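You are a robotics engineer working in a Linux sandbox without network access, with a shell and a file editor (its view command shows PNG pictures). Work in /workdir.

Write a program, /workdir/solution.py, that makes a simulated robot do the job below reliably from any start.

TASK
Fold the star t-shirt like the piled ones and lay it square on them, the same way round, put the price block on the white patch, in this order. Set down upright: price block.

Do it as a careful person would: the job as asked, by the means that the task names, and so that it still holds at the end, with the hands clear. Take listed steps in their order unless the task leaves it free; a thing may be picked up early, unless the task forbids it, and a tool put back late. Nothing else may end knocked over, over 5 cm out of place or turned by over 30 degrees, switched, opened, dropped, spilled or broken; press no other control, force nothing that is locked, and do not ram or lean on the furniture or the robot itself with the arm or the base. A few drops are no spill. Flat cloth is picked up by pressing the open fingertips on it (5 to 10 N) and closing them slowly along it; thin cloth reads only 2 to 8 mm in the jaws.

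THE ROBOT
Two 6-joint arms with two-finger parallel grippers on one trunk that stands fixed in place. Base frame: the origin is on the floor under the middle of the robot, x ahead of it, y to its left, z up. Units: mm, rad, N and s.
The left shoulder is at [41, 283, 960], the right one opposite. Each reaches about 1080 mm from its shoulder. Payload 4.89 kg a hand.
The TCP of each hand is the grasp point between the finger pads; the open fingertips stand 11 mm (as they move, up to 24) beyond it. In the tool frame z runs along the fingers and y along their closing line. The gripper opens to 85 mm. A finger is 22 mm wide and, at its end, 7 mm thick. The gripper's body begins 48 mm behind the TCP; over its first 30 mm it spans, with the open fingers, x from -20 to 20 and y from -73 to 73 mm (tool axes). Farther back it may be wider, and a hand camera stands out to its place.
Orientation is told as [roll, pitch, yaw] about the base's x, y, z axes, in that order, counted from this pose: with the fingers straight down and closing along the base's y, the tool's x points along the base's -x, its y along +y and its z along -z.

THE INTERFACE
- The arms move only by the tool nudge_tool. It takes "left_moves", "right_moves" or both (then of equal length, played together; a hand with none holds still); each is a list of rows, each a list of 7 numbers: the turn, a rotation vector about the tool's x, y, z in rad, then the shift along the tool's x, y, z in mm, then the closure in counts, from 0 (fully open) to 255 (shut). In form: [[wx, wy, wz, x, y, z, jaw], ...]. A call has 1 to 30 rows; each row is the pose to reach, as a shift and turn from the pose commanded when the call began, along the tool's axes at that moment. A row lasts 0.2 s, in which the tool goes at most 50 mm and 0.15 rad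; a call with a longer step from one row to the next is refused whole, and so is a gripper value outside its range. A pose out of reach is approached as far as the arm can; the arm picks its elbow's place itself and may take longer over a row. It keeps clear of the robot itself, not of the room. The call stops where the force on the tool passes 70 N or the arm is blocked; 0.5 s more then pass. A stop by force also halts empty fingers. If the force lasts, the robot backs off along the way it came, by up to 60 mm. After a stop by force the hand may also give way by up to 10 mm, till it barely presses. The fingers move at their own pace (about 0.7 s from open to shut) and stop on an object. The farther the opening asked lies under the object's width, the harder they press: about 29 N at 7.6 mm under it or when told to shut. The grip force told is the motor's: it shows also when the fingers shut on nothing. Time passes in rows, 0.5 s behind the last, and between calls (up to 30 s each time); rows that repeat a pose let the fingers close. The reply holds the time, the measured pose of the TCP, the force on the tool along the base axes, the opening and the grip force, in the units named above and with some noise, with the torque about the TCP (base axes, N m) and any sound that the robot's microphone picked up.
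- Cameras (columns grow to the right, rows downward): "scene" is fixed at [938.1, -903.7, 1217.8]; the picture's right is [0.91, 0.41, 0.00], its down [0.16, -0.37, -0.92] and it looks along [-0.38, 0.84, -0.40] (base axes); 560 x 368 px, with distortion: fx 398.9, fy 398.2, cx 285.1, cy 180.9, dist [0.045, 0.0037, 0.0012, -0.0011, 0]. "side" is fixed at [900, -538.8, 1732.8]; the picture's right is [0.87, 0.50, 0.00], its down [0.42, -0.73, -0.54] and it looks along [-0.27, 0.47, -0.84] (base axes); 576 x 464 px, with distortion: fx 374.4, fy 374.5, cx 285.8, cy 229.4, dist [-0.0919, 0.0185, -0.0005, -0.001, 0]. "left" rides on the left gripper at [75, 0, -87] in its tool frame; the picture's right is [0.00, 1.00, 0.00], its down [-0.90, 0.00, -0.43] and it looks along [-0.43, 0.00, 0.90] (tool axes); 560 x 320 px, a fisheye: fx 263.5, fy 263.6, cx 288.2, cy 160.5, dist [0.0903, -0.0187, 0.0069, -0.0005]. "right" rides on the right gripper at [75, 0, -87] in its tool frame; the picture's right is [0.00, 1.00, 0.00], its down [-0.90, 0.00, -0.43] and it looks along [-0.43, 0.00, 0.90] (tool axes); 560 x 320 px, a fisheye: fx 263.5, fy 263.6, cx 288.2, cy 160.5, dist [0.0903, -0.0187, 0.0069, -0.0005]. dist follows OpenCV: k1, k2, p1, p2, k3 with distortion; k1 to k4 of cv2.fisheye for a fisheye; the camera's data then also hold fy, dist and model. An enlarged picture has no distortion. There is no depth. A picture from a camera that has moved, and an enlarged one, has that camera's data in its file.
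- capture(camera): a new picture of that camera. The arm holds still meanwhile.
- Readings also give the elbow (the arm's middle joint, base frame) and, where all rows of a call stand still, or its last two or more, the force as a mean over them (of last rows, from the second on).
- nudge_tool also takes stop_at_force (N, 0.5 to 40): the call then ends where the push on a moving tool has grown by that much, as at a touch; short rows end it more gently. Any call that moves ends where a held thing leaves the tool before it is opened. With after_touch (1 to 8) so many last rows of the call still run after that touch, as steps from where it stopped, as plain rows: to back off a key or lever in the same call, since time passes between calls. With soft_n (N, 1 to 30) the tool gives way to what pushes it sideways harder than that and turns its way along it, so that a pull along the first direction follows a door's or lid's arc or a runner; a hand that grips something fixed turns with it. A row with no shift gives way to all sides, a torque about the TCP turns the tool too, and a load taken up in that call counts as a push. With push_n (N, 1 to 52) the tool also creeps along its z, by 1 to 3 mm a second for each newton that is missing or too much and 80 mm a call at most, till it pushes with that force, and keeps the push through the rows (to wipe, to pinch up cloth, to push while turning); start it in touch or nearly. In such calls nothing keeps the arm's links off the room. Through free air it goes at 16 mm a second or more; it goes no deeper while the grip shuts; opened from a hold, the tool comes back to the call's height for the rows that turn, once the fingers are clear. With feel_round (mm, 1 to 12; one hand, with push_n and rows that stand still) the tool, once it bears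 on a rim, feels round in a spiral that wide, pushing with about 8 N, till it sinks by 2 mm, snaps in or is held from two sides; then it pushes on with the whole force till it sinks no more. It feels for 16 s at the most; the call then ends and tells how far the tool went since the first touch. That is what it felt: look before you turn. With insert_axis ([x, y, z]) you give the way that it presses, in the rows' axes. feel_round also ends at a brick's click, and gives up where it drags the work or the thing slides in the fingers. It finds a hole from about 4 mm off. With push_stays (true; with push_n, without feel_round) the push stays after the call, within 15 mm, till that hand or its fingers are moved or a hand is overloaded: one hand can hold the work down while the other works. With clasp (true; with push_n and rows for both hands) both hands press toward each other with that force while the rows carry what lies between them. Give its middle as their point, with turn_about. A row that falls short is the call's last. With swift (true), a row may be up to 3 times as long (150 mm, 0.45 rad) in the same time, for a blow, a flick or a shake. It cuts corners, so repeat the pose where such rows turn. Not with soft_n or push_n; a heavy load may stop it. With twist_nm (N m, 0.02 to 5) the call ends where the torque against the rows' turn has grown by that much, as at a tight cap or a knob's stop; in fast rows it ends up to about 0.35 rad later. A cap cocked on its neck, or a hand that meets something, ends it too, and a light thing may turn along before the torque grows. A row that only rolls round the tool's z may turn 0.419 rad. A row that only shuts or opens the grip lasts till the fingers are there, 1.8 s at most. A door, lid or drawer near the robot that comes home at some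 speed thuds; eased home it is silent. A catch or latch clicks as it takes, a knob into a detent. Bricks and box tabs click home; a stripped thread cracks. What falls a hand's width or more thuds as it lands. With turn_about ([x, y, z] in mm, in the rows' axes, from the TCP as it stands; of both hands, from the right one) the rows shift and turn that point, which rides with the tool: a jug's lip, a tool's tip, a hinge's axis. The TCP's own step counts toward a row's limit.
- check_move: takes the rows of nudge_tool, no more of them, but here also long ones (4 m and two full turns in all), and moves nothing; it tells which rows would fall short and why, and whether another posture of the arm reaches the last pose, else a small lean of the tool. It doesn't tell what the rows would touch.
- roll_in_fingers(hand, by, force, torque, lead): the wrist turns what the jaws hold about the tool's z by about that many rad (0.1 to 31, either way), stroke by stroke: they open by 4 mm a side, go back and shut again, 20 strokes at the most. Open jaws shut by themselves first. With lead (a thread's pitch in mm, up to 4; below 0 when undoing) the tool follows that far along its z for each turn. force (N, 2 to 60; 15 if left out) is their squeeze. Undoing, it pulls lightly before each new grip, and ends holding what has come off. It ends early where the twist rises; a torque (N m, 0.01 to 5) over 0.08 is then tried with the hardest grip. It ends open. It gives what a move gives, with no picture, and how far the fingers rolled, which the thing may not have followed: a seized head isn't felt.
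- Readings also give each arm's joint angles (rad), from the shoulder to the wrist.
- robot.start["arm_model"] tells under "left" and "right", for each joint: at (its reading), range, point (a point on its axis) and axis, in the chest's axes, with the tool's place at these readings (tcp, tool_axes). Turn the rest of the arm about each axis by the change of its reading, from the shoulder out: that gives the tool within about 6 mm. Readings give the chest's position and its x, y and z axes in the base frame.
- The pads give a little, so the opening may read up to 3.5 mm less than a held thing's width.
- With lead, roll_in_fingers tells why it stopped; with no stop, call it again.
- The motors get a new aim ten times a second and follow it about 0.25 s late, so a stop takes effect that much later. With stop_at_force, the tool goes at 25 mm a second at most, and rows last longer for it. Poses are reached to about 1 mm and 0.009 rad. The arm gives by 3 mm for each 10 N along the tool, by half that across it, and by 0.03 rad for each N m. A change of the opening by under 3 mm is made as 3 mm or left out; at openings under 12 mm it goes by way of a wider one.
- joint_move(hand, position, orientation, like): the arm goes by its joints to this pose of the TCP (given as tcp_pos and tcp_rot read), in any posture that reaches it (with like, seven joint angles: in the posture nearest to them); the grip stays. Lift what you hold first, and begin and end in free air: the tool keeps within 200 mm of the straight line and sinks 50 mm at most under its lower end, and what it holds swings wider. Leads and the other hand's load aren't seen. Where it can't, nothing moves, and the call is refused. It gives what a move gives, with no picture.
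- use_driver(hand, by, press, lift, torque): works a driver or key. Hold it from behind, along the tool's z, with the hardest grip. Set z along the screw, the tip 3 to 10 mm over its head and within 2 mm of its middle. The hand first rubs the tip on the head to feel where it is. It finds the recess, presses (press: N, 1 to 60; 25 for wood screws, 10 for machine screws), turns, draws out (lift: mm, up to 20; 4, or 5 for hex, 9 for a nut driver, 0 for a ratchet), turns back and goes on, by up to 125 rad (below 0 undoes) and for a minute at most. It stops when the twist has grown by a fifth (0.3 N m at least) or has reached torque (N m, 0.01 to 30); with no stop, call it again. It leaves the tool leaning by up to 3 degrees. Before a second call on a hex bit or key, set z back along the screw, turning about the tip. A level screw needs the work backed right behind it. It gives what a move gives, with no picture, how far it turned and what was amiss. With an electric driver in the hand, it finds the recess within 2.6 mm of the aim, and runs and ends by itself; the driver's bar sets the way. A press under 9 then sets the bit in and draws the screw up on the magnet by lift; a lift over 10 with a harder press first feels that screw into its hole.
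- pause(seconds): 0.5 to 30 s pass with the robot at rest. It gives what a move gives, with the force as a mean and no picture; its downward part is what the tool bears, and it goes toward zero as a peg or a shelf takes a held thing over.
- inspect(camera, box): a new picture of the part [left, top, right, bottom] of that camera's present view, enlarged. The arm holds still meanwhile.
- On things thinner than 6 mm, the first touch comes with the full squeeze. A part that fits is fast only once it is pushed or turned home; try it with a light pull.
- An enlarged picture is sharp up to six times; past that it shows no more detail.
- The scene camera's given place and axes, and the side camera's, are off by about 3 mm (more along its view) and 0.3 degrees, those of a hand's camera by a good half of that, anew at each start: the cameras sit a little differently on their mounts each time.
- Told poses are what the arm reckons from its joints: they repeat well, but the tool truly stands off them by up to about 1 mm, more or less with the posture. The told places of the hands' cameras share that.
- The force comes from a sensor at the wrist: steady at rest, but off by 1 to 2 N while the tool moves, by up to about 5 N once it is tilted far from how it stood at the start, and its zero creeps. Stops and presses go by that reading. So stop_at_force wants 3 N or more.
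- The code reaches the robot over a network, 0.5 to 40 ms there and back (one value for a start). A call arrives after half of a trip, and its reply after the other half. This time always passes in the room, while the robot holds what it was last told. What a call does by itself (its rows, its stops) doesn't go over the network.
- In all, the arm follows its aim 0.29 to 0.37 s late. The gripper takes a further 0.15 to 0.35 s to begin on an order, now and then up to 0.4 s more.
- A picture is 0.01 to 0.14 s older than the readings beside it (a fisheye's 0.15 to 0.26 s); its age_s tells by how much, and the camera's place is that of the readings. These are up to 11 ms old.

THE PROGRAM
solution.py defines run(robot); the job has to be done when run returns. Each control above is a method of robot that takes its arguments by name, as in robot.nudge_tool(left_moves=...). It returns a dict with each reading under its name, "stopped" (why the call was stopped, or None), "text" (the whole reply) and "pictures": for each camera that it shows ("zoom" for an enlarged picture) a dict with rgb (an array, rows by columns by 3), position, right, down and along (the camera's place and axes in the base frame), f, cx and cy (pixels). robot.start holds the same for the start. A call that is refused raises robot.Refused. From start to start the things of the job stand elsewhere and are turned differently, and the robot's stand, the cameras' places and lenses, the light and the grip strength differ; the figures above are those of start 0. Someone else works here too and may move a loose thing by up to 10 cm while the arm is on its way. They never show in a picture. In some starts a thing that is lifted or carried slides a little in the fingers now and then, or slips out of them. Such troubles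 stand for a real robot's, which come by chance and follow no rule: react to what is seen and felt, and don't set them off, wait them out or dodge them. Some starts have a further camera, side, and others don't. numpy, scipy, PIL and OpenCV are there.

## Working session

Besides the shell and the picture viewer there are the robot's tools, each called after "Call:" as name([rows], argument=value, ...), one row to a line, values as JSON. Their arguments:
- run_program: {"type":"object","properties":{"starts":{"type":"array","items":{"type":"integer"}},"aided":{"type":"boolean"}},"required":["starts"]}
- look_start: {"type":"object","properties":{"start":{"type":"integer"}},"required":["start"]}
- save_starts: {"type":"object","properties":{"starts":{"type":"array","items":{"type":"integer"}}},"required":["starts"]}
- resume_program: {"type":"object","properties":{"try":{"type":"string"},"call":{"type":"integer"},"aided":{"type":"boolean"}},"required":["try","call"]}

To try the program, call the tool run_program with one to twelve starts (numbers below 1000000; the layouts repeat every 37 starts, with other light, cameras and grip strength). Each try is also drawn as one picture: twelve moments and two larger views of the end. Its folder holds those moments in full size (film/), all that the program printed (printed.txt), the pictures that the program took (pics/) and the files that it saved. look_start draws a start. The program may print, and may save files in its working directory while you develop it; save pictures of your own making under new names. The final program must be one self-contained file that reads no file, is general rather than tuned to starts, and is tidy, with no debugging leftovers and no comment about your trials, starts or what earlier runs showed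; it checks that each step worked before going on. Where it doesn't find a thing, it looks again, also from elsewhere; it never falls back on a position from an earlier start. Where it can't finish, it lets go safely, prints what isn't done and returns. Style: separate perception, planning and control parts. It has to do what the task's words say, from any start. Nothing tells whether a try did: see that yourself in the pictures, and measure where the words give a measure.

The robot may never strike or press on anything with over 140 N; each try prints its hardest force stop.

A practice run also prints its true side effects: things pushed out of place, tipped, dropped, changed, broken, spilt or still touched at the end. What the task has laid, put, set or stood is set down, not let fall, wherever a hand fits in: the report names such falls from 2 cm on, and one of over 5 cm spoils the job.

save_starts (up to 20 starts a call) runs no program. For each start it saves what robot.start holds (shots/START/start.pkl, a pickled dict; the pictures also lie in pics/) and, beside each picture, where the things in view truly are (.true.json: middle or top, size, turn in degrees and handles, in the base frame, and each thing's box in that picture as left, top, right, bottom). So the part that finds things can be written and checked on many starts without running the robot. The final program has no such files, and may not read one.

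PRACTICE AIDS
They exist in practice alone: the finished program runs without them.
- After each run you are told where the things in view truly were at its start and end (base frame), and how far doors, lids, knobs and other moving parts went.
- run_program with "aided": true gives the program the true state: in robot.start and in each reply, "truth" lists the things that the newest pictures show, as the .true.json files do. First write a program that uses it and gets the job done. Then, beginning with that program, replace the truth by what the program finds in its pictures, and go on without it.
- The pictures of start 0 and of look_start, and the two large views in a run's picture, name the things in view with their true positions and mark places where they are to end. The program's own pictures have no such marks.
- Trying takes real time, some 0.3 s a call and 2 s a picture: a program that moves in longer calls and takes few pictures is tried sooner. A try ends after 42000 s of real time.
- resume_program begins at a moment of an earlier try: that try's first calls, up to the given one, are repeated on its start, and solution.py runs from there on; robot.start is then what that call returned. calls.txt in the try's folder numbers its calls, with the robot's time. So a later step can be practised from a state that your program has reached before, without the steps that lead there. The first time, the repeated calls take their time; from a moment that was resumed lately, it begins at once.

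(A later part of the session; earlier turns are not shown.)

View /workdir/tmp/s.jpg

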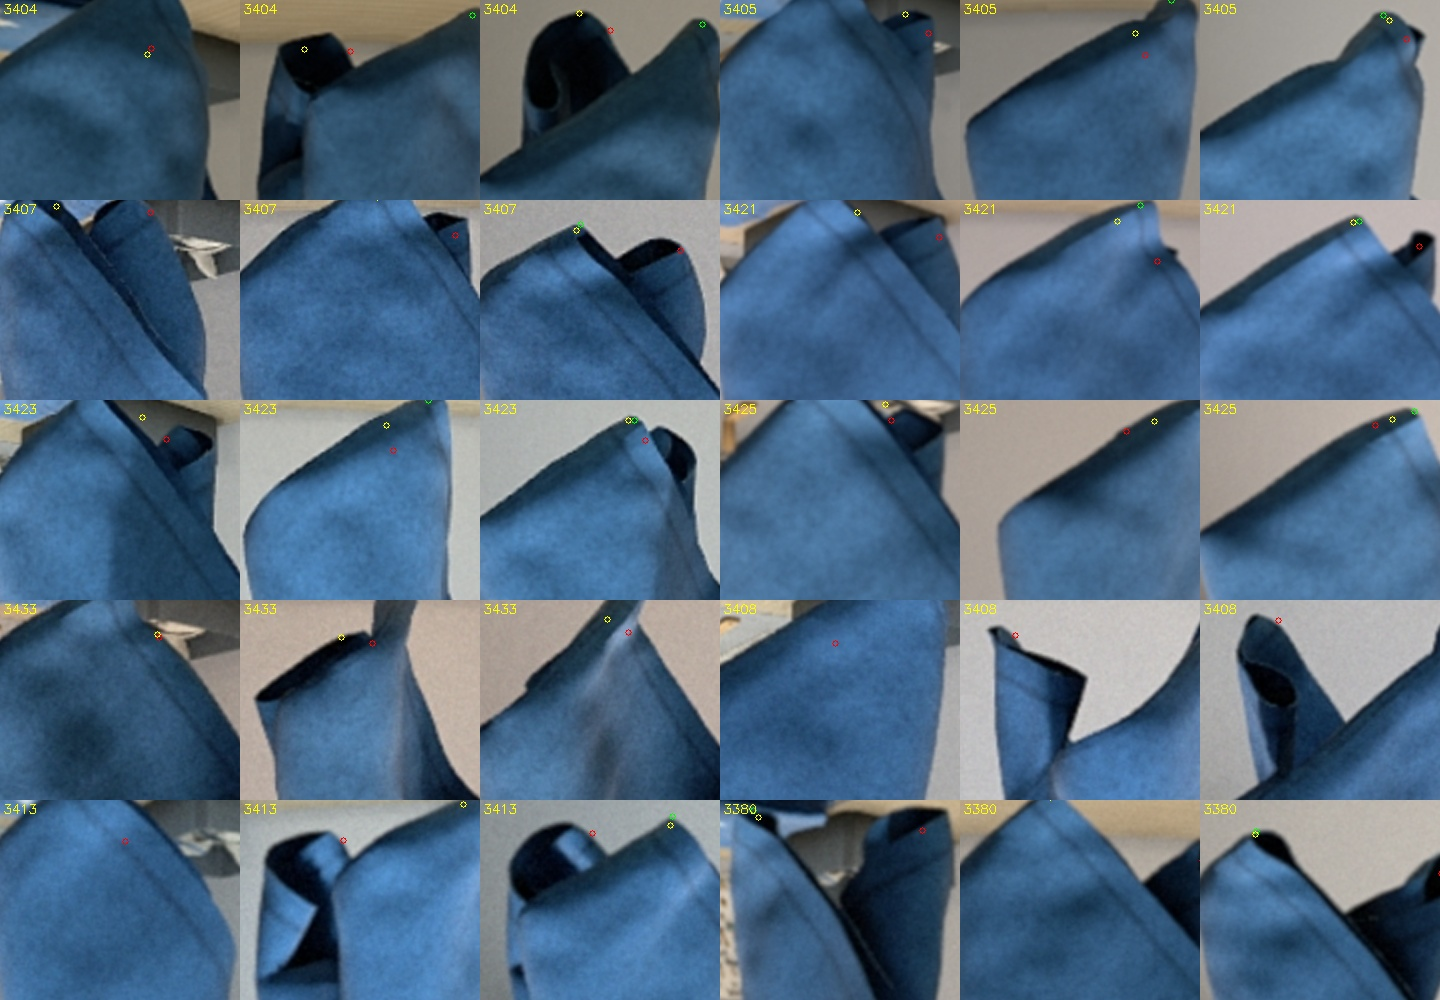

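```bash
cd /workdir/dev; cat f1_geom.py f2_see.py
```

```text
"""Folds the star t-shirt onto the pile, then sets the price block on the white patch.

The tub is slid aside to make room. The shirt is passed from hand to hand by its lowest tips till
the hands hold two opposite corners, laid down askew, taken by a shoulder and the hem corner below
it, and spread chest up. It is doubled at the waist, pinched on the line of one side fold, and laid
on the pile in a to-and-fro stroke that turns both sides under. The tub then goes back.

Lengths are in mm and angles in rad. A bearing is an angle about the vertical, from the base's x.
"""
import cv2
import numpy as np
from scipy import ndimage, optimize
from scipy.spatial.transform import Rotation

HANDS = ("left", "right")
OTHER = {"left": "right", "right": "left"}
SIDE = {"left": 1, "right": -1}
UP = np.array([0.0, 0.0, 1.0])
FINGERS_DOWN = np.diag([-1.0, 1.0, -1.0])
JAW_WIDTH, PAD_HALF_WIDTH = 85.0, 11.0
CAMERA_IN_TOOL, CAMERA_SLANT = np.array([75.0, 0.0, -87.0]), 0.445

# Sizes of the things, along u and v of their frames, and their heights.
BOARD_SIZE, PATCH_SIZE, BLOCK_SIZE, TUB_SIZE = np.array([[335, 240], [45, 80], [26, 52], [217, 267]])
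BOARD_HEIGHT, BLOCK_HEIGHT, TUB_HEIGHT = 8.0, 30.0, 80.0
PATCH_TO_BOARD, PATCH_TO_PILE = 137.0, 170.0

# The shirt's frame lies midway between the collar's tips, with u towards the collar.
# Half of its outline runs from the middle of the neck round to the middle of the hem.
HALF_OUTLINE = [(-13, 0), (-10, 28), (0, 54), (-15, 73), (-25, 100), (-51, 155), (-68, 185), (-113, 253),
                (-198, 201), (-187, 163), (-440, 159), (-440, 0)]
SHOULDER, ARMPIT, HEM = 4, 9, 11
SHIRT_LENGTH, SHIRT_HALF_WIDTH, STAR_DEPTH, STAR_RADIUS = 440.0, 160.0, 161.0, 57.0


class Trouble(Exception):
    """A step did not work out."""


# --------------------------------------------------------------------------
# Geometry
# --------------------------------------------------------------------------

def unit(v):
    return np.asarray(v, float) / (np.linalg.norm(v) + 1e-12)


def dist(a, b):
    return float(np.linalg.norm(np.subtract(a, b)))


def turn(vector):
    """Rotation matrix of a rotation vector."""
    return cv2.Rodrigues(np.asarray(vector, float))[0]


def rotvec(matrix):
    return Rotation.from_matrix(matrix).as_rotvec()


def wrap(angle, period=2 * np.pi):
    return (angle + period / 2) % period - period / 2


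def bearing(v):
    return float(np.arctan2(v[1], v[0]))


def heading(angle):
    return np.array([np.cos(angle), np.sin(angle), 0.0])


def at_height(p, z):
    return np.array([p[0], p[1], z], float)


def tool_frame(direction, tilt=0.0):
    """Fingers leaning by tilt towards the bearing direction, with the jaws closing level across it."""
    return turn(UP * direction) @ turn([0, -tilt, 0]) @ FINGERS_DOWN


def tip_reach(gap):
    """How far the fingertips stand beyond the TCP at an opening."""
    return 11.0 + 13.0 * (1 - (gap / JAW_WIDTH) ** 1.7)


class Frame:
    """A level frame: u runs along its bearing, v to the left of that, z up."""

    def __init__(self, origin, angle):
        self.origin, self.angle = np.array(origin, float), float(angle)
        self.u, self.v = heading(angle), heading(angle + np.pi / 2)

    def point(self, u, v, z=0.0):
        return self.origin + u * self.u + v * self.v + z * UP

    def local(self, p):
        d = np.asarray(p, float) - self.origin
        return np.stack([d @ self.u, d @ self.v], -1)

    def at(self, u, v, angle=0.0):
        """The frame with its origin at (u, v) of this one, turned by angle."""
        return Frame(self.point(u, v), self.angle + angle)

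    def under(self, p, angle=0.0):
        return self.at(*self.local(p), angle)

    def beyond(self, p, size):
        """How far points lie outside a rectangle of that size about the origin; below zero inside it."""
        return (np.abs(self.local(p)) - size / 2).max(-1)


class Kinematics:
    """One arm's joints, to tell beforehand whether a pose can be reached."""

    JOINTS = [0, 1, 3, 4, 5, 6]

    def __init__(self, model, chest):
        self.rest = np.array(model["at"])[self.JOINTS]
        self.limits = np.array(model["range"])[self.JOINTS] + [0.08, -0.08]
        self.limits[2, 0] = 0.25  # the elbow stays a little bent
        self.points = np.array(model["point"])[self.JOINTS] + chest
        self.axes = np.array([unit(a) for a in model["axis"]])[self.JOINTS]
        self.tcp = np.array(model["tcp"]) + chest
        self.tool = Rotation.from_matrix(np.array(model["tool_axes"]).T).as_matrix()
        self.base = self.points[0]

    def forward(self, q):
        rot, shift, points, axes = np.eye(3), np.zeros(3), [], []
        for point, axis, angle in zip(self.points, self.axes, q - self.rest):
            points.append(rot @ point + shift)
            axes.append(rot @ axis)
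            step = turn(axis * angle)
            shift = rot @ (point - step @ point) + shift
            rot = rot @ step
        return rot @ self.tcp + shift, rot @ self.tool, np.array(points), np.array(axes)

    def solve(self, p, rot):
        """Joint angles for a pose, or None."""
        q = self.rest.copy()
        for _ in range(40):
            now, now_rot, points, axes = self.forward(q)
            error = np.r_[(p - now) / 300, cv2.Rodrigues(rot @ now_rot.T)[0].ravel()]
            if np.abs(error).max() < 2e-3:
                return q
            jac = np.vstack([np.cross(axes, now - points).T / 300, axes.T])
            step = jac.T @ np.linalg.solve(jac @ jac.T + 1e-3 * np.eye(6), error)
            q = np.clip(q + step * min(1, 0.5 / np.abs(step).max()), *self.limits.T)
        return None

    def reaches(self, p, rot):
        """Whether a pose can be reached with a little to spare."""
        return self.solve(p + 6 * heading(self.outward(p)), rot) is not None

    def outward(self, p):
        """Bearing from the arm's base to a point."""
        return bearing(p - self.base)

    def radius(self, p):
        return np.linalg.norm((p - self.base)[..., :2], axis=-1)


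# --------------------------------------------------------------------------
# Perception
# --------------------------------------------------------------------------

BLUE, DEEP_BLUE = 0.15, 0.22


def project(pic, points):
    """Pixels (column, row) of points in a hand camera's picture, fisheye or enlarged."""
    d = np.asarray(points, float) - pic["position"]
    x, y, z = d @ pic["right"], d @ pic["down"], d @ pic["along"]
    if pic.get("model") == "fisheye":
        r = np.hypot(x, y) + 1e-9
        t = np.minimum(np.arctan2(r, z), 1.5)
        scale = t * np.polyval([*pic["dist"][::-1], 1], t**2) / r
    else:
        scale = 1 / np.maximum(z, 1e-3)
    pixels = np.stack([pic["cx"] + pic["f"] * x * scale, pic["cy"] + pic.get("fy", pic["f"]) * y * scale], -1)
    return np.clip(pixels, -1e4, 1e4)


def ray(pic, pixel):
    """The direction through a pixel of a fisheye picture."""
    lens = np.array([[pic["f"], 0, pic["cx"]], [0, pic["fy"], pic["cy"]], [0, 0, 1]])
    x, y = cv2.fisheye.undistortPoints(np.array([[pixel]], float), lens, np.array(pic["dist"], float)).ravel()
    return unit(np.array([x, y, 1]) @ [pic["right"], pic["down"], pic["along"]])


def triangulate(pics, directions):
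    """Where rays from the pictures' cameras meet, or None if they pass each other."""
    across = [np.eye(3) - np.outer(d, d) for d in directions]
    point = np.linalg.solve(sum(across), sum(m @ pic["position"] for m, pic in zip(across, pics)))
    miss = max(np.linalg.norm(m @ (point - pic["position"])) for m, pic in zip(across, pics))
    return point if miss < 15 else None


def blueness(rgb):
    rgb = cv2.GaussianBlur(rgb.astype(np.float32), (0, 0), 1.0)
    return (rgb[..., 2] - rgb[..., 0]) / (rgb[..., 2] + rgb[..., 0] + 20)


def largest(mask, structure=None):
    """The largest connected part of a mask."""
    labels, count = ndimage.label(mask, structure)
    return labels == np.bincount(labels.ravel())[1:].argmax() + 1 if count else mask


def resample(line, step=3.0):
    """Evenly spaced points along a line of complex points."""
    run = np.r_[0, np.cumsum(np.abs(np.diff(line)))]
    at = np.arange(0, run[-1], step)
    return np.interp(at, run, line.real) + 1j * np.interp(at, run, line.imag)


def outline(first, last):
    """A stretch of the shirt's outline between two corners; those on its right side count below zero."""
    half = np.array([complex(*p) for p in HALF_OUTLINE])
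    return resample(np.r_[half[:0:-1].conj(), half][HEM + first:HEM + last + 1])


class TopView:
    """A picture redrawn to scale at the height z of a frame; rows run along its u, columns along its v."""

    def __init__(self, pic, frame, u_range, v_range, z=0.0, step=1.5):
        self.frame, self.step = frame, step
        self.u, self.v = np.meshgrid(np.arange(*u_range, step), np.arange(*v_range, step), indexing="ij")
        self.points = frame.point(self.u[..., None], self.v[..., None])
        pixels = project(pic, self.points + z * UP).astype(np.float32)
        self.rgb = cv2.remap(pic["rgb"], pixels[..., 0], pixels[..., 1], cv2.INTER_LINEAR)
        self.seen = ((pixels >= 0) & (pixels <= np.array(pic["rgb"].shape[1::-1]) - 1)).all(-1)

    def sample(self, image, points):
        """An image's values at complex points (u + iv)."""
        cells = [(points.real - self.u[0, 0]) / self.step, (points.imag - self.v[0, 0]) / self.step]
        return ndimage.map_coordinates(image, cells, order=1, mode="nearest")


class Silhouette:
    """The largest stretch of blue cloth in a top view, or in a part of it."""

    def __init__(self, view, within=True):
        blue = ndimage.binary_opening((blueness(view.rgb) > BLUE) & within, iterations=2)
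        self.view, self.mask = view, ndimage.binary_fill_holes(largest(blue))
        self.area = self.mask.sum() * view.step**2
        inner, outer = (ndimage.distance_transform_edt(m) for m in (self.mask, ~self.mask))
        self.depth = ndimage.gaussian_filter(inner - outer, 0.8) * view.step

    def middle(self):
        return self.view.points[self.mask].mean(0)

    def rim(self):
        """The boundary as complex points (u + iv), anticlockwise."""
        if self.area < 2000:
            raise Trouble("no shirt is in view")
        cells = cv2.findContours(self.mask.astype(np.uint8), cv2.RETR_EXTERNAL, cv2.CHAIN_APPROX_NONE)[0][0][:, 0]
        rim = ndimage.gaussian_filter1d((self.view.u + 1j * self.view.v)[cells[:, 1], cells[:, 0]], 1.5, mode="wrap")
        return resample(rim if np.sum((rim.conj() * np.roll(rim, -1)).imag) > 0 else rim[::-1])

    def rim_in(self, frame):
        rim = self.rim()[:, None]
        return frame.local(self.view.frame.point(rim.real, rim.imag))

    def fit(self, shape, about):
        """The frame near the bearing about in which a stretch of outline lies best on the rim, and the share that does."""
        rim, middle = self.rim(), shape.mean()
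        stretches = rim[(np.arange(len(rim))[:, None] + np.arange(len(shape))) % len(rim)]
        centres = stretches.mean(1)

        def gaps(x):
            return self.view.sample(self.depth, x[0] + 1j * x[1] + np.exp(1j * x[2]) * (shape - middle))

        guesses = np.stack([centres.real, centres.imag, np.angle(stretches @ (shape - middle).conj())])
        cost = np.minimum(np.abs(gaps(guesses[..., None])), 15).mean(1)
        swing = np.abs(wrap(self.view.frame.angle + guesses[2] - about))
        cost[swing > max(0.5, swing.min())] = np.inf
        lows = np.flatnonzero(np.isfinite(cost) & (cost == ndimage.minimum_filter1d(cost, 9, mode="wrap")))
        best = min((optimize.least_squares(gaps, guesses[:, i], loss="cauchy", f_scale=2.5, x_scale=[1, 1, 0.01])
                    for i in lows[np.argsort(cost[lows])[:5]]), key=lambda fit: fit.cost)
        u, v, angle = best.x
        origin = u + 1j * v - np.exp(1j * angle) * middle
        return self.view.frame.at(origin.real, origin.imag, angle), np.mean(np.abs(best.fun) < 5)


def find_star(view, about):
    """The shirt's frame as told by the star on its chest, near the bearing about, or None."""
    tint, cells = blueness(view.rgb), view.u + 1j * view.v
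    printed = np.clip((DEEP_BLUE - tint) / 0.14, 0, 1)
    on_cloth = ndimage.uniform_filter(printed, int(130 / view.step)) < 0.55
    core = np.where(on_cloth, ndimage.gaussian_filter(tint, 6 / view.step), 1)
    yellow = np.clip(core.min() + 0.2 - tint, 0, None) * (np.abs(cells - cells.flat[core.argmin()]) < 25)
    if core.min() > 0 or not yellow.any():
        return None
    middle = np.average(cells, weights=yellow)
    weight = printed * (np.abs(cells - middle) < STAR_RADIUS - 9)
    five_points = np.sum(weight * (cells - middle)**5) / np.sum(weight * np.abs(cells - middle)**5)
    if abs(five_points) < 0.45:
        return None
    angle = about + wrap(view.frame.angle + np.angle(five_points) / 5 - about, 0.4 * np.pi)
    return view.frame.at(middle.real, middle.imag, angle - view.frame.angle).at(STAR_DEPTH, 0)


def lowest_tip(pics, top, floor, step=4.0):
    """The lowest tip of the shirt that hangs from top, carved from level pictures; of two, the nearer one."""
    across = np.arange(-180, 181, step)
    heights = np.arange(floor, top[2] - 120, step)
    grid = np.stack(np.meshgrid(top[0] + across, top[1] + across, heights, indexing="ij"), -1)
    cells = np.arange(grid.size // 3)
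    for pic in pics:
        blue = blueness(pic["rgb"]) > DEEP_BLUE
        openings = cv2.GaussianBlur(pic["rgb"], (0, 0), 1.0).max(-1) < 35
        cloth = ndimage.binary_dilation(blue, iterations=30, mask=blue | openings)
        swaying = ndimage.maximum_filter1d(cloth, 9, axis=1)
        pixels = project(pic, grid.reshape(-1, 3)[cells])
        cells = cells[ndimage.map_coordinates(swaying, pixels.T[::-1], order=0)]
    solid = np.zeros(grid.shape[:3], bool)
    solid.flat[cells] = True
    body = largest(solid, np.ones((3, 3, 3)))
    if body.sum() * step**3 < 2e4:
        return None
    low = np.flatnonzero(body.any((0, 1)))[0]
    labels, count = ndimage.label(body[..., low:low + 4], np.ones((3, 3, 3)))
    tips = []
    for k in range(1, count + 1):
        part = grid[..., low:low + 4, :][labels == k]
        z = part[:, 2].min()
        tips.append(at_height(np.average(part, 0, np.exp((z - part[:, 2]) / 2.5)), z))
    return min(tips, key=lambda p: p[2] + 0.1 * dist(p, pics[-1]["position"]))


def against_ring(depth):
    inside, ring = depth > 0, (depth <= 0) & (depth > -9)
    return inside / inside.sum() - ring / ring.sum()


def along_outline(depth):
    line = np.exp(-(depth / 2.5)**2)
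    return line / line.sum()


def find_rectangle(view, size, layers, least, rounding=0.0, within=True):
    """The frame of the rectangle that fits a top view best, or None if its score is under least.

    A layer is an image with a function that weighs its cells by their depth in the rectangle."""
    reach = int((np.hypot(*size) / 2 + 10) / view.step)
    span = np.arange(-reach, reach + 1) * view.step

    def scores(angle):
        cells = (span[:, None] + 1j * span) * np.exp(-1j * angle)
        a, b = np.abs(cells.real) - size[0] / 2 + rounding, np.abs(cells.imag) - size[1] / 2 + rounding
        depth = rounding - np.hypot(np.maximum(a, 0), np.maximum(b, 0)) - np.minimum(np.maximum(a, b), 0)
        total = sum(cv2.filter2D(image.astype(np.float32), -1, weigh(depth)) for image, weigh in layers)
        return total * (view.seen & within)

    angle = 0.0
    for turns in np.linspace(-np.pi / 2, np.pi / 2, 40), np.linspace(-0.06, 0.06, 9):
        angle = max(angle + turns, key=lambda a: scores(a).max())
    score = scores(angle)
    best = score.argmax()
    return view.frame.at(view.u.flat[best], view.v.flat[best], angle) if score.max() > least else None


def find_patch(view):
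    """The white patch's frame, or None."""
    white = np.log(view.rgb.min(-1) + 20.0) - np.abs(blueness(view.rgb))
    return find_rectangle(view, PATCH_SIZE, [(white, against_ring)], 0.5)


def find_tub(view):
    """The frame of the tub, whose rim shows as a thin white line, or None."""
    white = np.log(view.rgb.min(-1) + 20.0)
    thin = np.minimum(white - ndimage.grey_opening(white, int(11 / view.step) | 1), 0.2)
    return find_rectangle(view, TUB_SIZE, [(thin, along_outline)], 0.05, 18)


def find_block(view):
    """The frame of the price block, whose top is redder than what is around it and sharply edged, or None."""
    light = np.log(cv2.GaussianBlur(view.rgb.astype(np.float32), (0, 0), 1.0 / view.step) + 10)
    warmth = light[..., 0] - light[..., 2]
    wood = np.median(warmth[warmth >= min(0.1, warmth.max())])
    on_board = ndimage.binary_fill_holes((warmth < 0.5 * wood) & view.seen)
    lit = light[..., 0] > ndimage.maximum_filter(light[..., 0], int(30 / view.step)) - 0.7
    redder = np.clip((warmth - wood * np.where(on_board, 0.2, 1)) / 0.12, 0, 1) * lit
    slope = np.linalg.norm(np.gradient(light, view.step, axis=(0, 1)), axis=0).max(-1)
    free = view.seen & ~ndimage.binary_fill_holes(blueness(view.rgb) > BLUE)
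    layers = [(redder, against_ring), (np.minimum(slope / 0.03, 1), along_outline)]
    return find_rectangle(view, BLOCK_SIZE, layers, 1.3, 2, ndimage.binary_erosion(free, iterations=int(20 / view.step)))


def find_edge(view):
    """The frame whose v axis is the last long straight edge as u grows, where the table begins, or None."""
    change = ndimage.gaussian_filter(np.log(view.rgb + 10.0), (3 / view.step, 6 / view.step, 0), order=(1, 0, 0))
    inside = ndimage.binary_erosion(view.seen, iterations=8, border_value=1)
    sharpness = np.linalg.norm(change, axis=-1) / view.step * inside
    middle, slopes = view.v[0].mean(), np.arange(-0.2, 0.2, 0.005)
    scores = np.array([np.percentile(view.sample(sharpness, view.u + slope * (view.v - middle) + 1j * view.v), 30, 1)
                       for slope in slopes])
    best = scores.max(0)
    peaks = np.flatnonzero((best == ndimage.maximum_filter1d(best, 21)) & (best > max(0.02, 0.5 * best.max())))
    if not peaks.size:
        return None
    return view.frame.at(view.u[peaks[-1], 0], middle, -np.arctan(slopes[scores[:, peaks[-1]].argmax()]))


def find_board(pics):
    """From two high pictures: the frame that points from the white patch to the star on the pile, and how
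    much higher that star lies. None if they don't show both."""
    directions = []
    for pic in pics:
        blue = blueness(pic["rgb"]) > BLUE
        print_on_cloth = largest(ndimage.binary_fill_holes(blue) & ~blue)
        if print_on_cloth.sum() < 50:
            return None
        directions.append(ray(pic, ndimage.center_of_mass(print_on_cloth)[::-1]))
    star = triangulate(pics, directions)
    if star is None:
        return None
    patches = [find_patch(TopView(pic, Frame(star - 40 * UP, 0), (-190, 190), (-190, 190), step=2.0)) for pic in pics]
    if None in patches:
        return None
    patch = triangulate(pics, [unit(p.origin - pic["position"]) for p, pic in zip(patches, pics)])
    return None if patch is None else (Frame(patch, bearing(star - patch)), star[2] - patch[2])


def find_pile(view):
    """The pile's frame and size, and the frame of its top shirt, or None."""
    shirt = find_star(view, view.frame.angle)
    if shirt is None:
        return None
    rim = Silhouette(view).rim_in(shirt)
    return shirt.at(*(rim.max(0) + rim.min(0)) / 2), np.ptp(rim, axis=0), shirt


def find_waist_fold(rim):
    """From the doubled shirt's rim in its own frame: slope and u of the fold, or None if it is not evenly doubled."""
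    edge = rim[(rim[:, 0] < -185) & (np.abs(rim[:, 1]) < 110)]
    if len(edge) < 50 or rim[np.abs(rim[:, 1]) < 100, 0].max() > 25:
        return None
    slope, waist = np.polyfit(edge[:, 1], edge[:, 0], 1)
    return (slope, waist) if abs(slope) < 0.15 and abs(waist + SHIRT_LENGTH / 2) < 25 else None


def misfit(view, site):
    """By how much the top shirt sticks out past the pile or lies off the place of the one below it."""
    shirt = find_star(view, site.pile.angle)
    if shirt is None:
        return np.inf
    overhang = (np.abs(Silhouette(view).rim_in(site.pile)) - site.pile_size / 2).max()
    offsets = [site.pile_shirt.local(shirt.point(u, 0)) - [u, 0] for u in (0, -site.pile_size[0])]
    return max(overhang, np.abs(offsets).max())
```

```bash
cd /workdir/dev; cat f3_plan.py f4_rig.py
```

```text
# --------------------------------------------------------------------------
# Planning. A waypoint is (TCP, orientation, opening); what it leaves out or gives as None is kept.
# A grip is (fingertips, orientation), and an arm leans outwards from it as far as its reach needs.
# --------------------------------------------------------------------------

HANG_HEIGHT = 620.0
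SIDE_FOLD = -95.0
FULL_REACH = 1078.0
SIDE_LEANS = [{"left": left, "right": right} for left, right in ((0, 0), (0.3, 0.2), (0.55, 0.35), (0.8, 0.5))]

# Where the hands take the two ends of the pinched side fold over the pile, as (v, z): out to the left
# while the loose side settles, then back to the right.
STROKE = {"left": [(-12, 335), (158, 168), (60, 110), (-20, 55), (-88, 24)],
          "right": [(-37, 335), (132, 168), (60, 110), (-20, 55), (-72, 24)]}


class Site:
    """What stands where, as last seen."""

    def __init__(self):
        self.table = None  # on the near edge, abreast of the patch, with u onto the table
        self.table_end = None  # v of the table's left end
        self.patch = self.board_home = self.tub = self.tub_home = None
        self.pile = self.pile_size = self.pile_shirt = None  # at the height of the pile's top

    def tub_aside(self):
        """Where the tub is out of the way and still stands safely."""
        return self.table.at(np.clip(self.table.local(self.tub_home.origin)[0], 190, 260), self.table_end - 72)

    def board(self):
        """The frame on the table under the middle of the board that carries the pile and the patch."""
        return self.table.under(self.patch.point(PATCH_TO_BOARD, 0), self.patch.angle - self.table.angle)

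    def board_shift(self):
        """How far the board stands to the left of its place."""
        return (self.board().origin - self.board_home.origin) @ self.table.v

    def on_support(self, block):
        """The block's frame at the height of what it stands on."""
        support = self.patch if self.board().beyond(block.origin, BOARD_SIZE) < 0 else self.table
        return support.under(block.origin, block.angle - support.angle)

    def on_patch(self, block):
        corners = [block.point(a * BLOCK_SIZE[0] / 2, b * BLOCK_SIZE[1] / 2) for a in (-1, 1) for b in (-1, 1)]
        return self.patch.beyond(corners, PATCH_SIZE).max() < 1


def lean(arm, tip, rot, least=0.0, gap=0.0):
    """The waypoint for a grip."""
    axis = np.cross(heading(arm.outward(tip)), UP)
    for tilt in np.arange(least, 1.45, 0.05):
        leaning = turn(axis * tilt) @ rot
        if arm.reaches(tip - leaning[:, 2] * tip_reach(gap), leaning):
            return tip - leaning[:, 2] * tip_reach(gap), leaning, gap
    raise Trouble("a place is out of reach")


def least_tilt(arm, tip, direction, start=0.0):
    """The least tilt along a bearing, from start on, at which the fingers reach a point from above; or None."""
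    outwards = np.sign(np.cos(arm.outward(tip) - direction))
    for tilt in start + outwards * np.arange(0, 1.0, 0.05):
        rot = tool_frame(direction, tilt)
        if all(arm.reaches(tip + UP * z - rot[:, 2] * 22, rot) for z in (0, 60)):
            return tilt
    return None


def view_from_above(arm, points, direction):
    """The waypoint from which the hand's camera sees the points, as steeply as the reach allows."""
    ahead, aside = heading(direction), heading(direction + np.pi / 2)
    for slope in np.arange(1.5, 0.5, -0.08):
        for distance in range(300, 700, 20):
            camera = points.mean(0) - distance * (ahead * np.cos(slope) - UP * np.sin(slope))
            angles = np.arctan2((points - camera) @ ahead, camera[2] - points[:, 2])
            if np.ptp(angles) < 0.68 and np.abs((points - camera) @ aside).max() < distance:
                break
        rot = tool_frame(direction, angles.max() - 0.1 - CAMERA_SLANT)
        if arm.reaches(camera - rot @ CAMERA_IN_TOOL + 8 * UP, rot):
            return camera - rot @ CAMERA_IN_TOOL, rot, JAW_WIDTH
    raise Trouble("a view is out of reach")


def view_from_beside(point, direction):
    """The waypoint from which the hand's camera looks level at a point."""
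    rot = tool_frame(direction, np.pi / 2 - CAMERA_SLANT)
    return point - 300 * heading(direction) - rot @ CAMERA_IN_TOOL, rot, JAW_WIDTH


def parking(arms, table, hand):
    tip = table.point(0, 640 if hand == "left" else -20, 230)
    return lean(arms[hand], tip, tool_frame(table.angle), gap=JAW_WIDTH)


def hanging_place(arms, table):
    """The frame on the table over which both arms can best get at a hanging shirt."""
    def cost(place):
        radii = [arm.radius(place.origin) for arm in arms.values()]
        return dist(place.origin, table.point(170, 300)) + 5 * (max(690 - min(radii), 0) + max(max(radii) - 950, 0))

    return min((table.at(u, v) for u in range(130, 420, 10) for v in range(0, 400, 10)), key=cost)


def abreast(frame, u, z, width, rots=None):
    """Grips on both sides of a frame's u axis."""
    return {h: (frame.point(u, SIDE[h] * width / 2, z), rots[h] if rots else tool_frame(frame.angle)) for h in HANDS}


def way_through(arms, steps):
    """Both hands' waypoints for steps of (grips, least lean)."""
    return {h: [lean(arms[h], *grips[h], least) for grips, least in steps] for h in HANDS}


def in_reach(arms, grips):
    if any(arms[h].radius(tip) > 1065 for h, (tip, _) in grips.items()):
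        return False
    try:
        return bool(way_through(arms, [(grips, 0.6)]))
    except Trouble:
        return False


def ways_apart(arms, table, choices):
    """Ways for hands that work close together, for choices of (steps of grips, how far each hand leans to its side)."""
    for steps, leans in choices:
        if any(arms[h].radius(grips[h][0]) > FULL_REACH for grips in steps for h in HANDS):
            continue
        rolls = {h: turn(table.u * -SIDE[h] * leans[h]) for h in HANDS}
        try:
            yield {h: [lean(arms[h], grips[h][0], rolls[h] @ grips[h][1]) for grips in steps] for h in HANDS}
        except Trouble:
            continue


def askew_lay(arms, table, place, width):
    """Two ways that draw the shirt, held by opposite corners, over the table's edge and onto the table."""
    frames = [(u - 100 * angle, table.at(u, 375, -angle)) for u in range(310, 200, -10) for angle in np.arange(0, 0.4, 0.05)]
    for _, frame in sorted(frames, key=lambda item: -item[0]):
        if in_reach(arms, abreast(frame, 0, 25, width)):
            level = abreast(table.at(table.local(place.origin)[0], 355), 0, 390, width - 50)
            return (way_through(arms, [(level, 0.8), (abreast(frame, -335, 355, width - 30), 0.4)]),
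                    way_through(arms, [(abreast(frame, u, z, width), least)
                                       for u, z, least in ((-325, 290, 0.3), (-85, 70, 0.2), (0, 25, 0.2))]))
    raise Trouble("the table is out of reach")


def flat_lay(arms, table, grips):
    """Two ways that lift the shirt by one side and draw it out flat towards the table's edge."""
    rots = {"left": tool_frame(table.angle), "right": tool_frame(table.angle + np.pi / 2)}
    lane, width, held = table.at(0, 395), 368, dist(grips["left"][0], grips["right"][0]) - 4
    far = next((u for u in range(380, 200, -10) if in_reach(arms, abreast(lane, u, 380, width + 12, rots))), 200)
    raised = {h: (at_height(tip, table.origin[2] + 150), rot) for h, (tip, rot) in grips.items()}
    return (way_through(arms, [(raised, 0.2), (abreast(lane, far - 60, 400, held, rots), 0.5),
                               (abreast(lane, far, 400, width, rots), 0.6)]),
            way_through(arms, [(abreast(lane, u, z, width, rots), least)
                               for u, z, least in ((far, 370, 0.6), (100, 70, 0.4), (20, 22, 0.2))]))


class Pinch:
    """Fingers that close on cloth at a point, from an opening span, across the bearing direction.

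    The finger to the right of that bearing runs lower by drop. The hand tilts along the bearing by tilt at
    least, and further the way of the sign of apart where the other hand is in its way."""

    def __init__(self, point, direction, span, drop=0.0, tilt=0.0, apart=0):
        self.point, self.direction, self.span, self.drop = point, direction, span, drop
        self.least, self.tilt, self.apart = tilt, tilt, apart

    def settle(self, arm, more=0.0):
        """Chooses the tilt; returns whether the point can be reached."""
        self.tilt = least_tilt(arm, self.point, self.direction, self.least + more * self.apart)
        return self.tilt is not None

    def waypoint(self, lift=0.0, share=1.0):
        gap = self.span * share
        rot = turn(heading(self.direction) * self.drop / (max(gap, 14) + 7)) @ tool_frame(self.direction, self.tilt)
        lift += 0.8 * PAD_HALF_WIDTH * abs(rot[2, 0])
        return self.point + UP * lift - rot[:, 2] * tip_reach(gap), rot, gap


def waist_pinches(table, shirt, rim):
    """Where to take the spread shirt at both ends of the line that halves it."""
    waist = -216
    across = rim[np.abs(rim[:, 0] - waist) < 10, 1]
    hem = rim[np.abs(rim[:, 1]) < 60, 0].min()
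    if abs(hem + SHIRT_LENGTH) > 45 or across.max() < SHIRT_HALF_WIDTH - 30 or across.min() > SIDE_FOLD - 10:
        raise Trouble("the shirt does not lie flat")
    near = max(across.min(), -SHIRT_HALF_WIDTH) + 16
    near += max(16 - table.local(shirt.point(waist, near))[0], 0)
    far = min(across.max(), SHIRT_HALF_WIDTH) - 17
    direction = shirt.angle + np.pi / 2
    return {"left": Pinch(shirt.point(waist, far, 3), direction, 32),
            "right": Pinch(shirt.point(waist, near, 3), direction, 32, apart=1)}


def side_pinches(shirt, waist, shoulder=-26):
    """Where to take the doubled shirt at both ends of its right side fold; its waist fold lies at u = waist there."""
    return {"left": Pinch(shirt.point(waist + 20, SIDE_FOLD, 5), shirt.angle, 34, tilt=0.3, apart=1),
            "right": Pinch(shirt.point(shoulder, SIDE_FOLD, 5), shirt.angle + 0.55, 42, drop=2.5, apart=-1)}


def half_lay(arms, table, shirt, pinches, shift):
    """Ways that lift the shirt at its waist and lay it down doubled, chest up, where it can be pinched again."""
    ends = {h: shirt.local(pinch.point) for h, pinch in pinches.items()}
    middle, width = (ends["left"] + ends["right"]) / 2, dist(ends["left"], ends["right"]) + 6
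    start = shirt.at(*middle)

    def grips(frame, u, z, tilted=0.0):
        return abreast(frame, u, z, width, {h: tool_frame(frame.angle + np.pi / 2, pinches[h].tilt * tilted) for h in HANDS})

    def choices():
        options = [(v, angle, leans) for v in (440, 410, 480, 520, 560) if v >= 380 + shift
                   for angle in (0, 0.15, 0.3, 0.45) for leans in SIDE_LEANS]
        for v, angle, leans in sorted(options, key=lambda o: abs(o[0] - 440) / 150 + 2 * o[1] + o[2]["left"]):
            fold = table.at(178, v, angle - np.pi / 2)
            next_pinches = side_pinches(fold.at(SHIRT_LENGTH / 2, 15), -SHIRT_LENGTH / 2)
            if all(pinch.settle(arms[h]) for h, pinch in next_pinches.items()):
                goal = fold.at(0, middle[1])
                yield [grips(start, 0, 60, 1.0), grips(start, 60, 250, 0.5), grips(goal, 260, 255),
                       grips(goal, 245, 215), grips(goal, 85, 60), grips(goal, 0, 20)], leans

    return ways_apart(arms, table, choices())


def pile_lay(arms, site, shirt, pinches, waist):
    """Choices of ways that lift the doubled shirt by its side fold, and of ways that take it onto the pile."""
    left, right = pinches["left"], pinches["right"]
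    half = (dist(left.point, right.point) + 5) / 2
    start = shirt.under((left.point + right.point) / 2)
    goal = site.pile.at(shirt.local(start.origin)[0] - waist / 2 + 3, 0)
    twist, high = right.direction - shirt.angle, goal.origin[2] - start.origin[2] + 365
    stroke = np.array([STROKE[h] for h in HANDS], float).swapaxes(0, 1)

    def grips(frame, spots, share=0.0, back=0.0):
        """Both ends at their (v, z), with the hands that share of the way from their first tilts to their last."""
        return {"left": (frame.point(-half, *spots[0]), tool_frame(frame.angle, left.tilt * (1 - share) + back * share)),
                "right": (frame.point(half, *spots[1]),
                          tool_frame(frame.angle + twist * (1 - 0.7 * share), right.tilt * (1 - share)))}

    def carry(back):
        first, last, swing = start.point(0, 110), goal.point(0, stroke[0, 1, 0]), wrap(goal.angle - start.angle)
        steps = [grips(start.under(first + s * (last - first), s * swing), [(0, high)] * 2, s, back) for s in np.arange(1, 7) / 6]
        return steps + [grips(goal, spots, 1.0, back) for spots in stroke]

    rise = [grips(start, [spot] * 2) for spot in ((0, 90), (70, 220), (110, high - 30))]
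    back = min(least_tilt(arms["left"], goal.point(-half, stroke[-1, 0, 0]), goal.angle, 0.3) or 0.7, 0.7)
    choices = (back, 0, 0.3), (0.3, 0.2, 0.3), (0.15, 0.35, 0.3), (0, 0.55, 0.4), (0, 0.8, 0.5)
    return (ways_apart(arms, site.table, ((rise, leans) for leans in SIDE_LEANS)),
            ways_apart(arms, site.table, ((carry(tilt), dict(zip(HANDS, leans))) for tilt, *leans in choices)))


def needed_shift(arm, site):
    """How far to the left of its place the board has to stand for the left arm to reach the stroke's end."""
    corner = site.board_home.point(PATCH_TO_PILE - PATCH_TO_BOARD - 92, STROKE["left"][-1][0] - 5)
    return next((shift for shift in (0, 40, 60, 80) if arm.radius(corner + shift * site.table.v) < 1056), 100)


def board_push(arm, board, distance):
    """The waypoints of shut fingers just off the table, before and after they push the board to the left by that much."""
    side = np.sign(distance)
    rot, touch = tool_frame(board.angle + side * np.pi / 2, 0.2), -side * (BOARD_SIZE[1] / 2 + PAD_HALF_WIDTH)
    tips = [board.point(15, v, 3) for v in (touch - 16 * side, touch + distance)]
    rot = lean(arm, max(tips, key=arm.radius) + 20 * UP, rot)[1]
    return [(tip - rot[:, 2] * tip_reach(0), rot, 0) for tip in tips]


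def wall_grips(arm, tubs):
    """The poses in which the fingers straddle the right wall of the tub, for its places."""
    walls = [tub.point(0, -TUB_SIZE[1] / 2, TUB_HEIGHT - 8) for tub in tubs]
    tilts = [least_tilt(arm, wall - 22 * UP, tub.angle) for wall, tub in zip(walls, tubs)]
    if None in tilts:
        raise Trouble("the tub is out of reach")
    return [(wall, tool_frame(tub.angle, max(tilts) + 0.1)) for wall, tub in zip(walls, tubs)]


def pick_up_pinch(arms, site, shirt, near):
    """The hand and the pinch that take a lying shirt well inside its silhouette, as near to a point as can be."""
    view = shirt.view
    free = ((shirt.depth > 15) & (view.u > 25) & (np.abs(site.tub.beyond(view.points, TUB_SIZE)) > 50)
            & (site.board().beyond(view.points, BOARD_SIZE) > 45))
    for hand in HANDS:
        points = view.points[free & (arms[hand].radius(view.points) < 1030)]
        if len(points):
            point = points[np.linalg.norm(points - near, axis=1).argmin()]
            return hand, Pinch(point + 12 * UP, arms[hand].outward(point), 40)
    raise Trouble("the shirt lies where no hand can take it")


def block_grip(arm, block, near):
    """The pose in which the fingers take the block across its width, with the hand's bearing near that one."""
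    direction = near + wrap(block.angle + np.pi / 2 - near, np.pi)
    p, rot = block.point(0, 0, BLOCK_HEIGHT - 3), tool_frame(direction)
    if not arm.reaches(p, rot):
        raise Trouble("the price block is out of reach")
    return p, rot


# --------------------------------------------------------------------------
# Control
# --------------------------------------------------------------------------

class Rig:
    """The two arms and their cameras."""

    def __init__(self, robot):
        self.robot, self.state = robot, robot.start
        chest = np.array(robot.start["chest position"], float)
        self.arms = {h: Kinematics(robot.start["arm_model"][h], chest) for h in HANDS}
        self.aim = {h: self.measured(h) for h in HANDS}
        self.opening = {h: min(self.gap(h), JAW_WIDTH) for h in HANDS}

    def measured(self, hand):
        rot = Rotation.from_euler("xyz", self.state[hand + "_tcp_rot"]).as_matrix()
        return np.array(self.state[hand + "_tcp_pos"], float), rot @ FINGERS_DOWN

    def tip(self, hand):
        p, rot = self.aim[hand]
        return p + rot[:, 2] * tip_reach(self.opening[hand])

    def gap(self, hand):
        return self.state[hand + "_finger_gap"]

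    def holds(self, hand):
        return self.opening[hand] < 1 and self.gap(hand) > 0.8

    def _call(self, control, **arguments):
        try:
            reply = getattr(self.robot, control)(**arguments)
        except self.robot.Refused as refusal:
            raise Trouble(f"the robot refused a call: {refusal}") from refusal
        if "left_tcp_pos" in reply:
            self.state = reply
        return reply

    def _rows(self, paths):
        moves = {}
        for hand, path in paths.items():
            origin, axes = self.aim[hand]
            moves[hand + "_moves"] = [[*map(float, rotvec(axes.T @ rot)), *map(float, axes.T @ (p - origin)),
                                       int(round(255 * (1 - gap / JAW_WIDTH)))] for p, rot, gap in path]
        return moves

    def route(self, ways, speed=240.0, rest=0):
        """One pose a row through the waypoints of one or both hands, which pass them together."""
        now = {h: (*self.aim[h], self.opening[h]) for h in ways}
        paths = {h: [] for h in ways}
        for k in range(max(map(len, ways.values()))):
            ahead = {}
            for hand, way in ways.items():
                goal = (*way[min(k, len(way) - 1)], None, None)
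                ahead[hand] = tuple(old if new is None else new for old, new in zip(now[hand], goal))
            spins = {h: rotvec(now[h][1].T @ ahead[h][1]) for h in ways}
            count = int(np.ceil(max(max(dist(now[h][0], ahead[h][0]) / (0.2 * speed),
                                        np.linalg.norm(spins[h]) / 0.145, 1) for h in ways)))
            for hand in ways:
                (p, rot, gap), (q, _, new_gap) = now[hand], ahead[hand]
                for s in np.arange(1, count + 1) / count:
                    paths[hand].append((p + s * (q - p), rot @ turn(s * spins[hand]), gap + s * (new_gap - gap)))
                now[hand] = paths[hand][-1]
        return {h: path + path[-1:] * rest for h, path in paths.items()}

    def play(self, paths, **options):
        """Runs the rows. With stop_at_force, returns whether a touch ended them."""
        for first in range(0, max(map(len, paths.values())), 30):
            parts = {h: path[first:first + 30] for h, path in paths.items()}
            reply = self._call("nudge_tool", **self._rows(parts), **options)
            stopped, short = reply["stopped"], "short" in reply["text"]
            for hand, part in parts.items():
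                p, rot, gap = part[-1]
                self.aim[hand] = self.measured(hand) if stopped or short or options else (p, rot)
                self.opening[hand] = min(self.gap(hand), JAW_WIDTH) if stopped and self.gap(hand) > 30 else gap
            if stopped and "stop_at_force" in options:
                return True
            if stopped or any(dist(self.aim[h][0], part[-1][0]) > 45 for h, part in parts.items()):
                raise Trouble(f"a move ended early: {stopped or 'a pose is out of reach'}")
        return False

    def move(self, ways, speed=240.0, rest=0, **options):
        return self.play(self.route(ways, speed, rest), **options)

    def carry(self, ways, speed=200.0, rest=0):
        """A move with something in each moving hand, which has to be there still at its end."""
        self.move(ways, speed, rest)
        if not all(map(self.holds, ways)):
            raise Trouble("the load slipped out of a hand")

    def is_clear(self, ways):
        """Whether the arms can go these ways without getting in each other's."""
        paths = self.route(ways)
        count = max(map(len, paths.values()))
        picks = np.linspace(count - 1, 0, min(count, 30)).round().astype(int)[::-1]
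        rows = self._rows({h: [path[k] for k in picks] for h, path in paths.items()})
        return "short" not in self._call("check_move", **rows)["text"]

    def first_clear(self, choices):
        for ways in choices:
            if self.is_clear(ways):
                return ways
        raise Trouble("the arms find no clear way")

    def feel_height(self, hand, point):
        """The height of the surface a little below a point."""
        p, rot, gap = lean(self.arms[hand], point, tool_frame(self.arms[hand].outward(point)), gap=30.0)
        self.move({hand: [(p + 80 * UP, rot, gap), (p,)]})
        touched = self.move({hand: [(p - 45 * UP,)]}, 15, stop_at_force=4)
        height = self.tip(hand)[2] - PAD_HALF_WIDTH * abs(rot[2, 0]) - 1
        self.move({hand: [(p + 80 * UP,)]})
        if not touched:
            raise Trouble("the table is not to be felt")
        return height

    def pinch(self, pinches):
        """Presses the open fingertips on cloth, closes them along it and eases it up. Returns whether each hand has some."""
        for more in (0, 0.25, 0.5, 0.7, 0.9):
            if not all(pinch.settle(self.arms[h], more) for h, pinch in pinches.items()):
                raise Trouble("the cloth is out of reach")
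            if self.is_clear({h: [pinch.waypoint(70), pinch.waypoint()] for h, pinch in pinches.items()}):
                break
        self.move({h: [pinch.waypoint(70)] for h, pinch in pinches.items()})
        self.move({h: [pinch.waypoint(13), pinch.waypoint()] for h, pinch in pinches.items()})
        paths = {}
        for hand, pinch in pinches.items():
            closing = [pinch.waypoint(share=share) for share in (1, 1, 0.8, 0.6, 0.42, 0, 0, 0, 0)]
            paths[hand] = [(self.aim[hand][0] + p - closing[0][0], rot, gap) for p, rot, gap in closing]
        self.play(paths, push_n=7)
        try:
            self.carry({h: [(self.aim[h][0] + 24 * UP,)] for h in pinches}, 30, rest=1)
        except Trouble:
            return False
        return True

    def let_go(self, hands, gap):
        """Opens the hands, draws them back along their fingers and raises them."""
        ways = {}
        for hand in hands:
            p, rot = self.aim[hand]
            above = lean(self.arms[hand], p - rot[:, 2] * 11 + UP * 100, rot, gap=gap)
            ways[hand] = [(p + UP * 0.5, None, gap), (p,), (p + UP * 0.5,), (p - rot[:, 2] * 35,), above]
        self.move(ways, speed=150)

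    def capture(self, hand):
        return self._call("capture", camera=hand)["pictures"][hand]

    def enlarge(self, hand, points):
        """An enlarged picture of the part of the hand camera's view that holds these points."""
        whole = self.capture(hand)
        pixels, size = project(whole, points), np.array(whole["rgb"].shape[1::-1])
        low = np.clip(pixels.min(0) - 25, 0, size - 30)
        high = np.clip(pixels.max(0) + 25, low + 30, size)
        return self._call("inspect", camera=hand, box=[int(x) for x in (*low, *high)])["pictures"]["zoom"]
```

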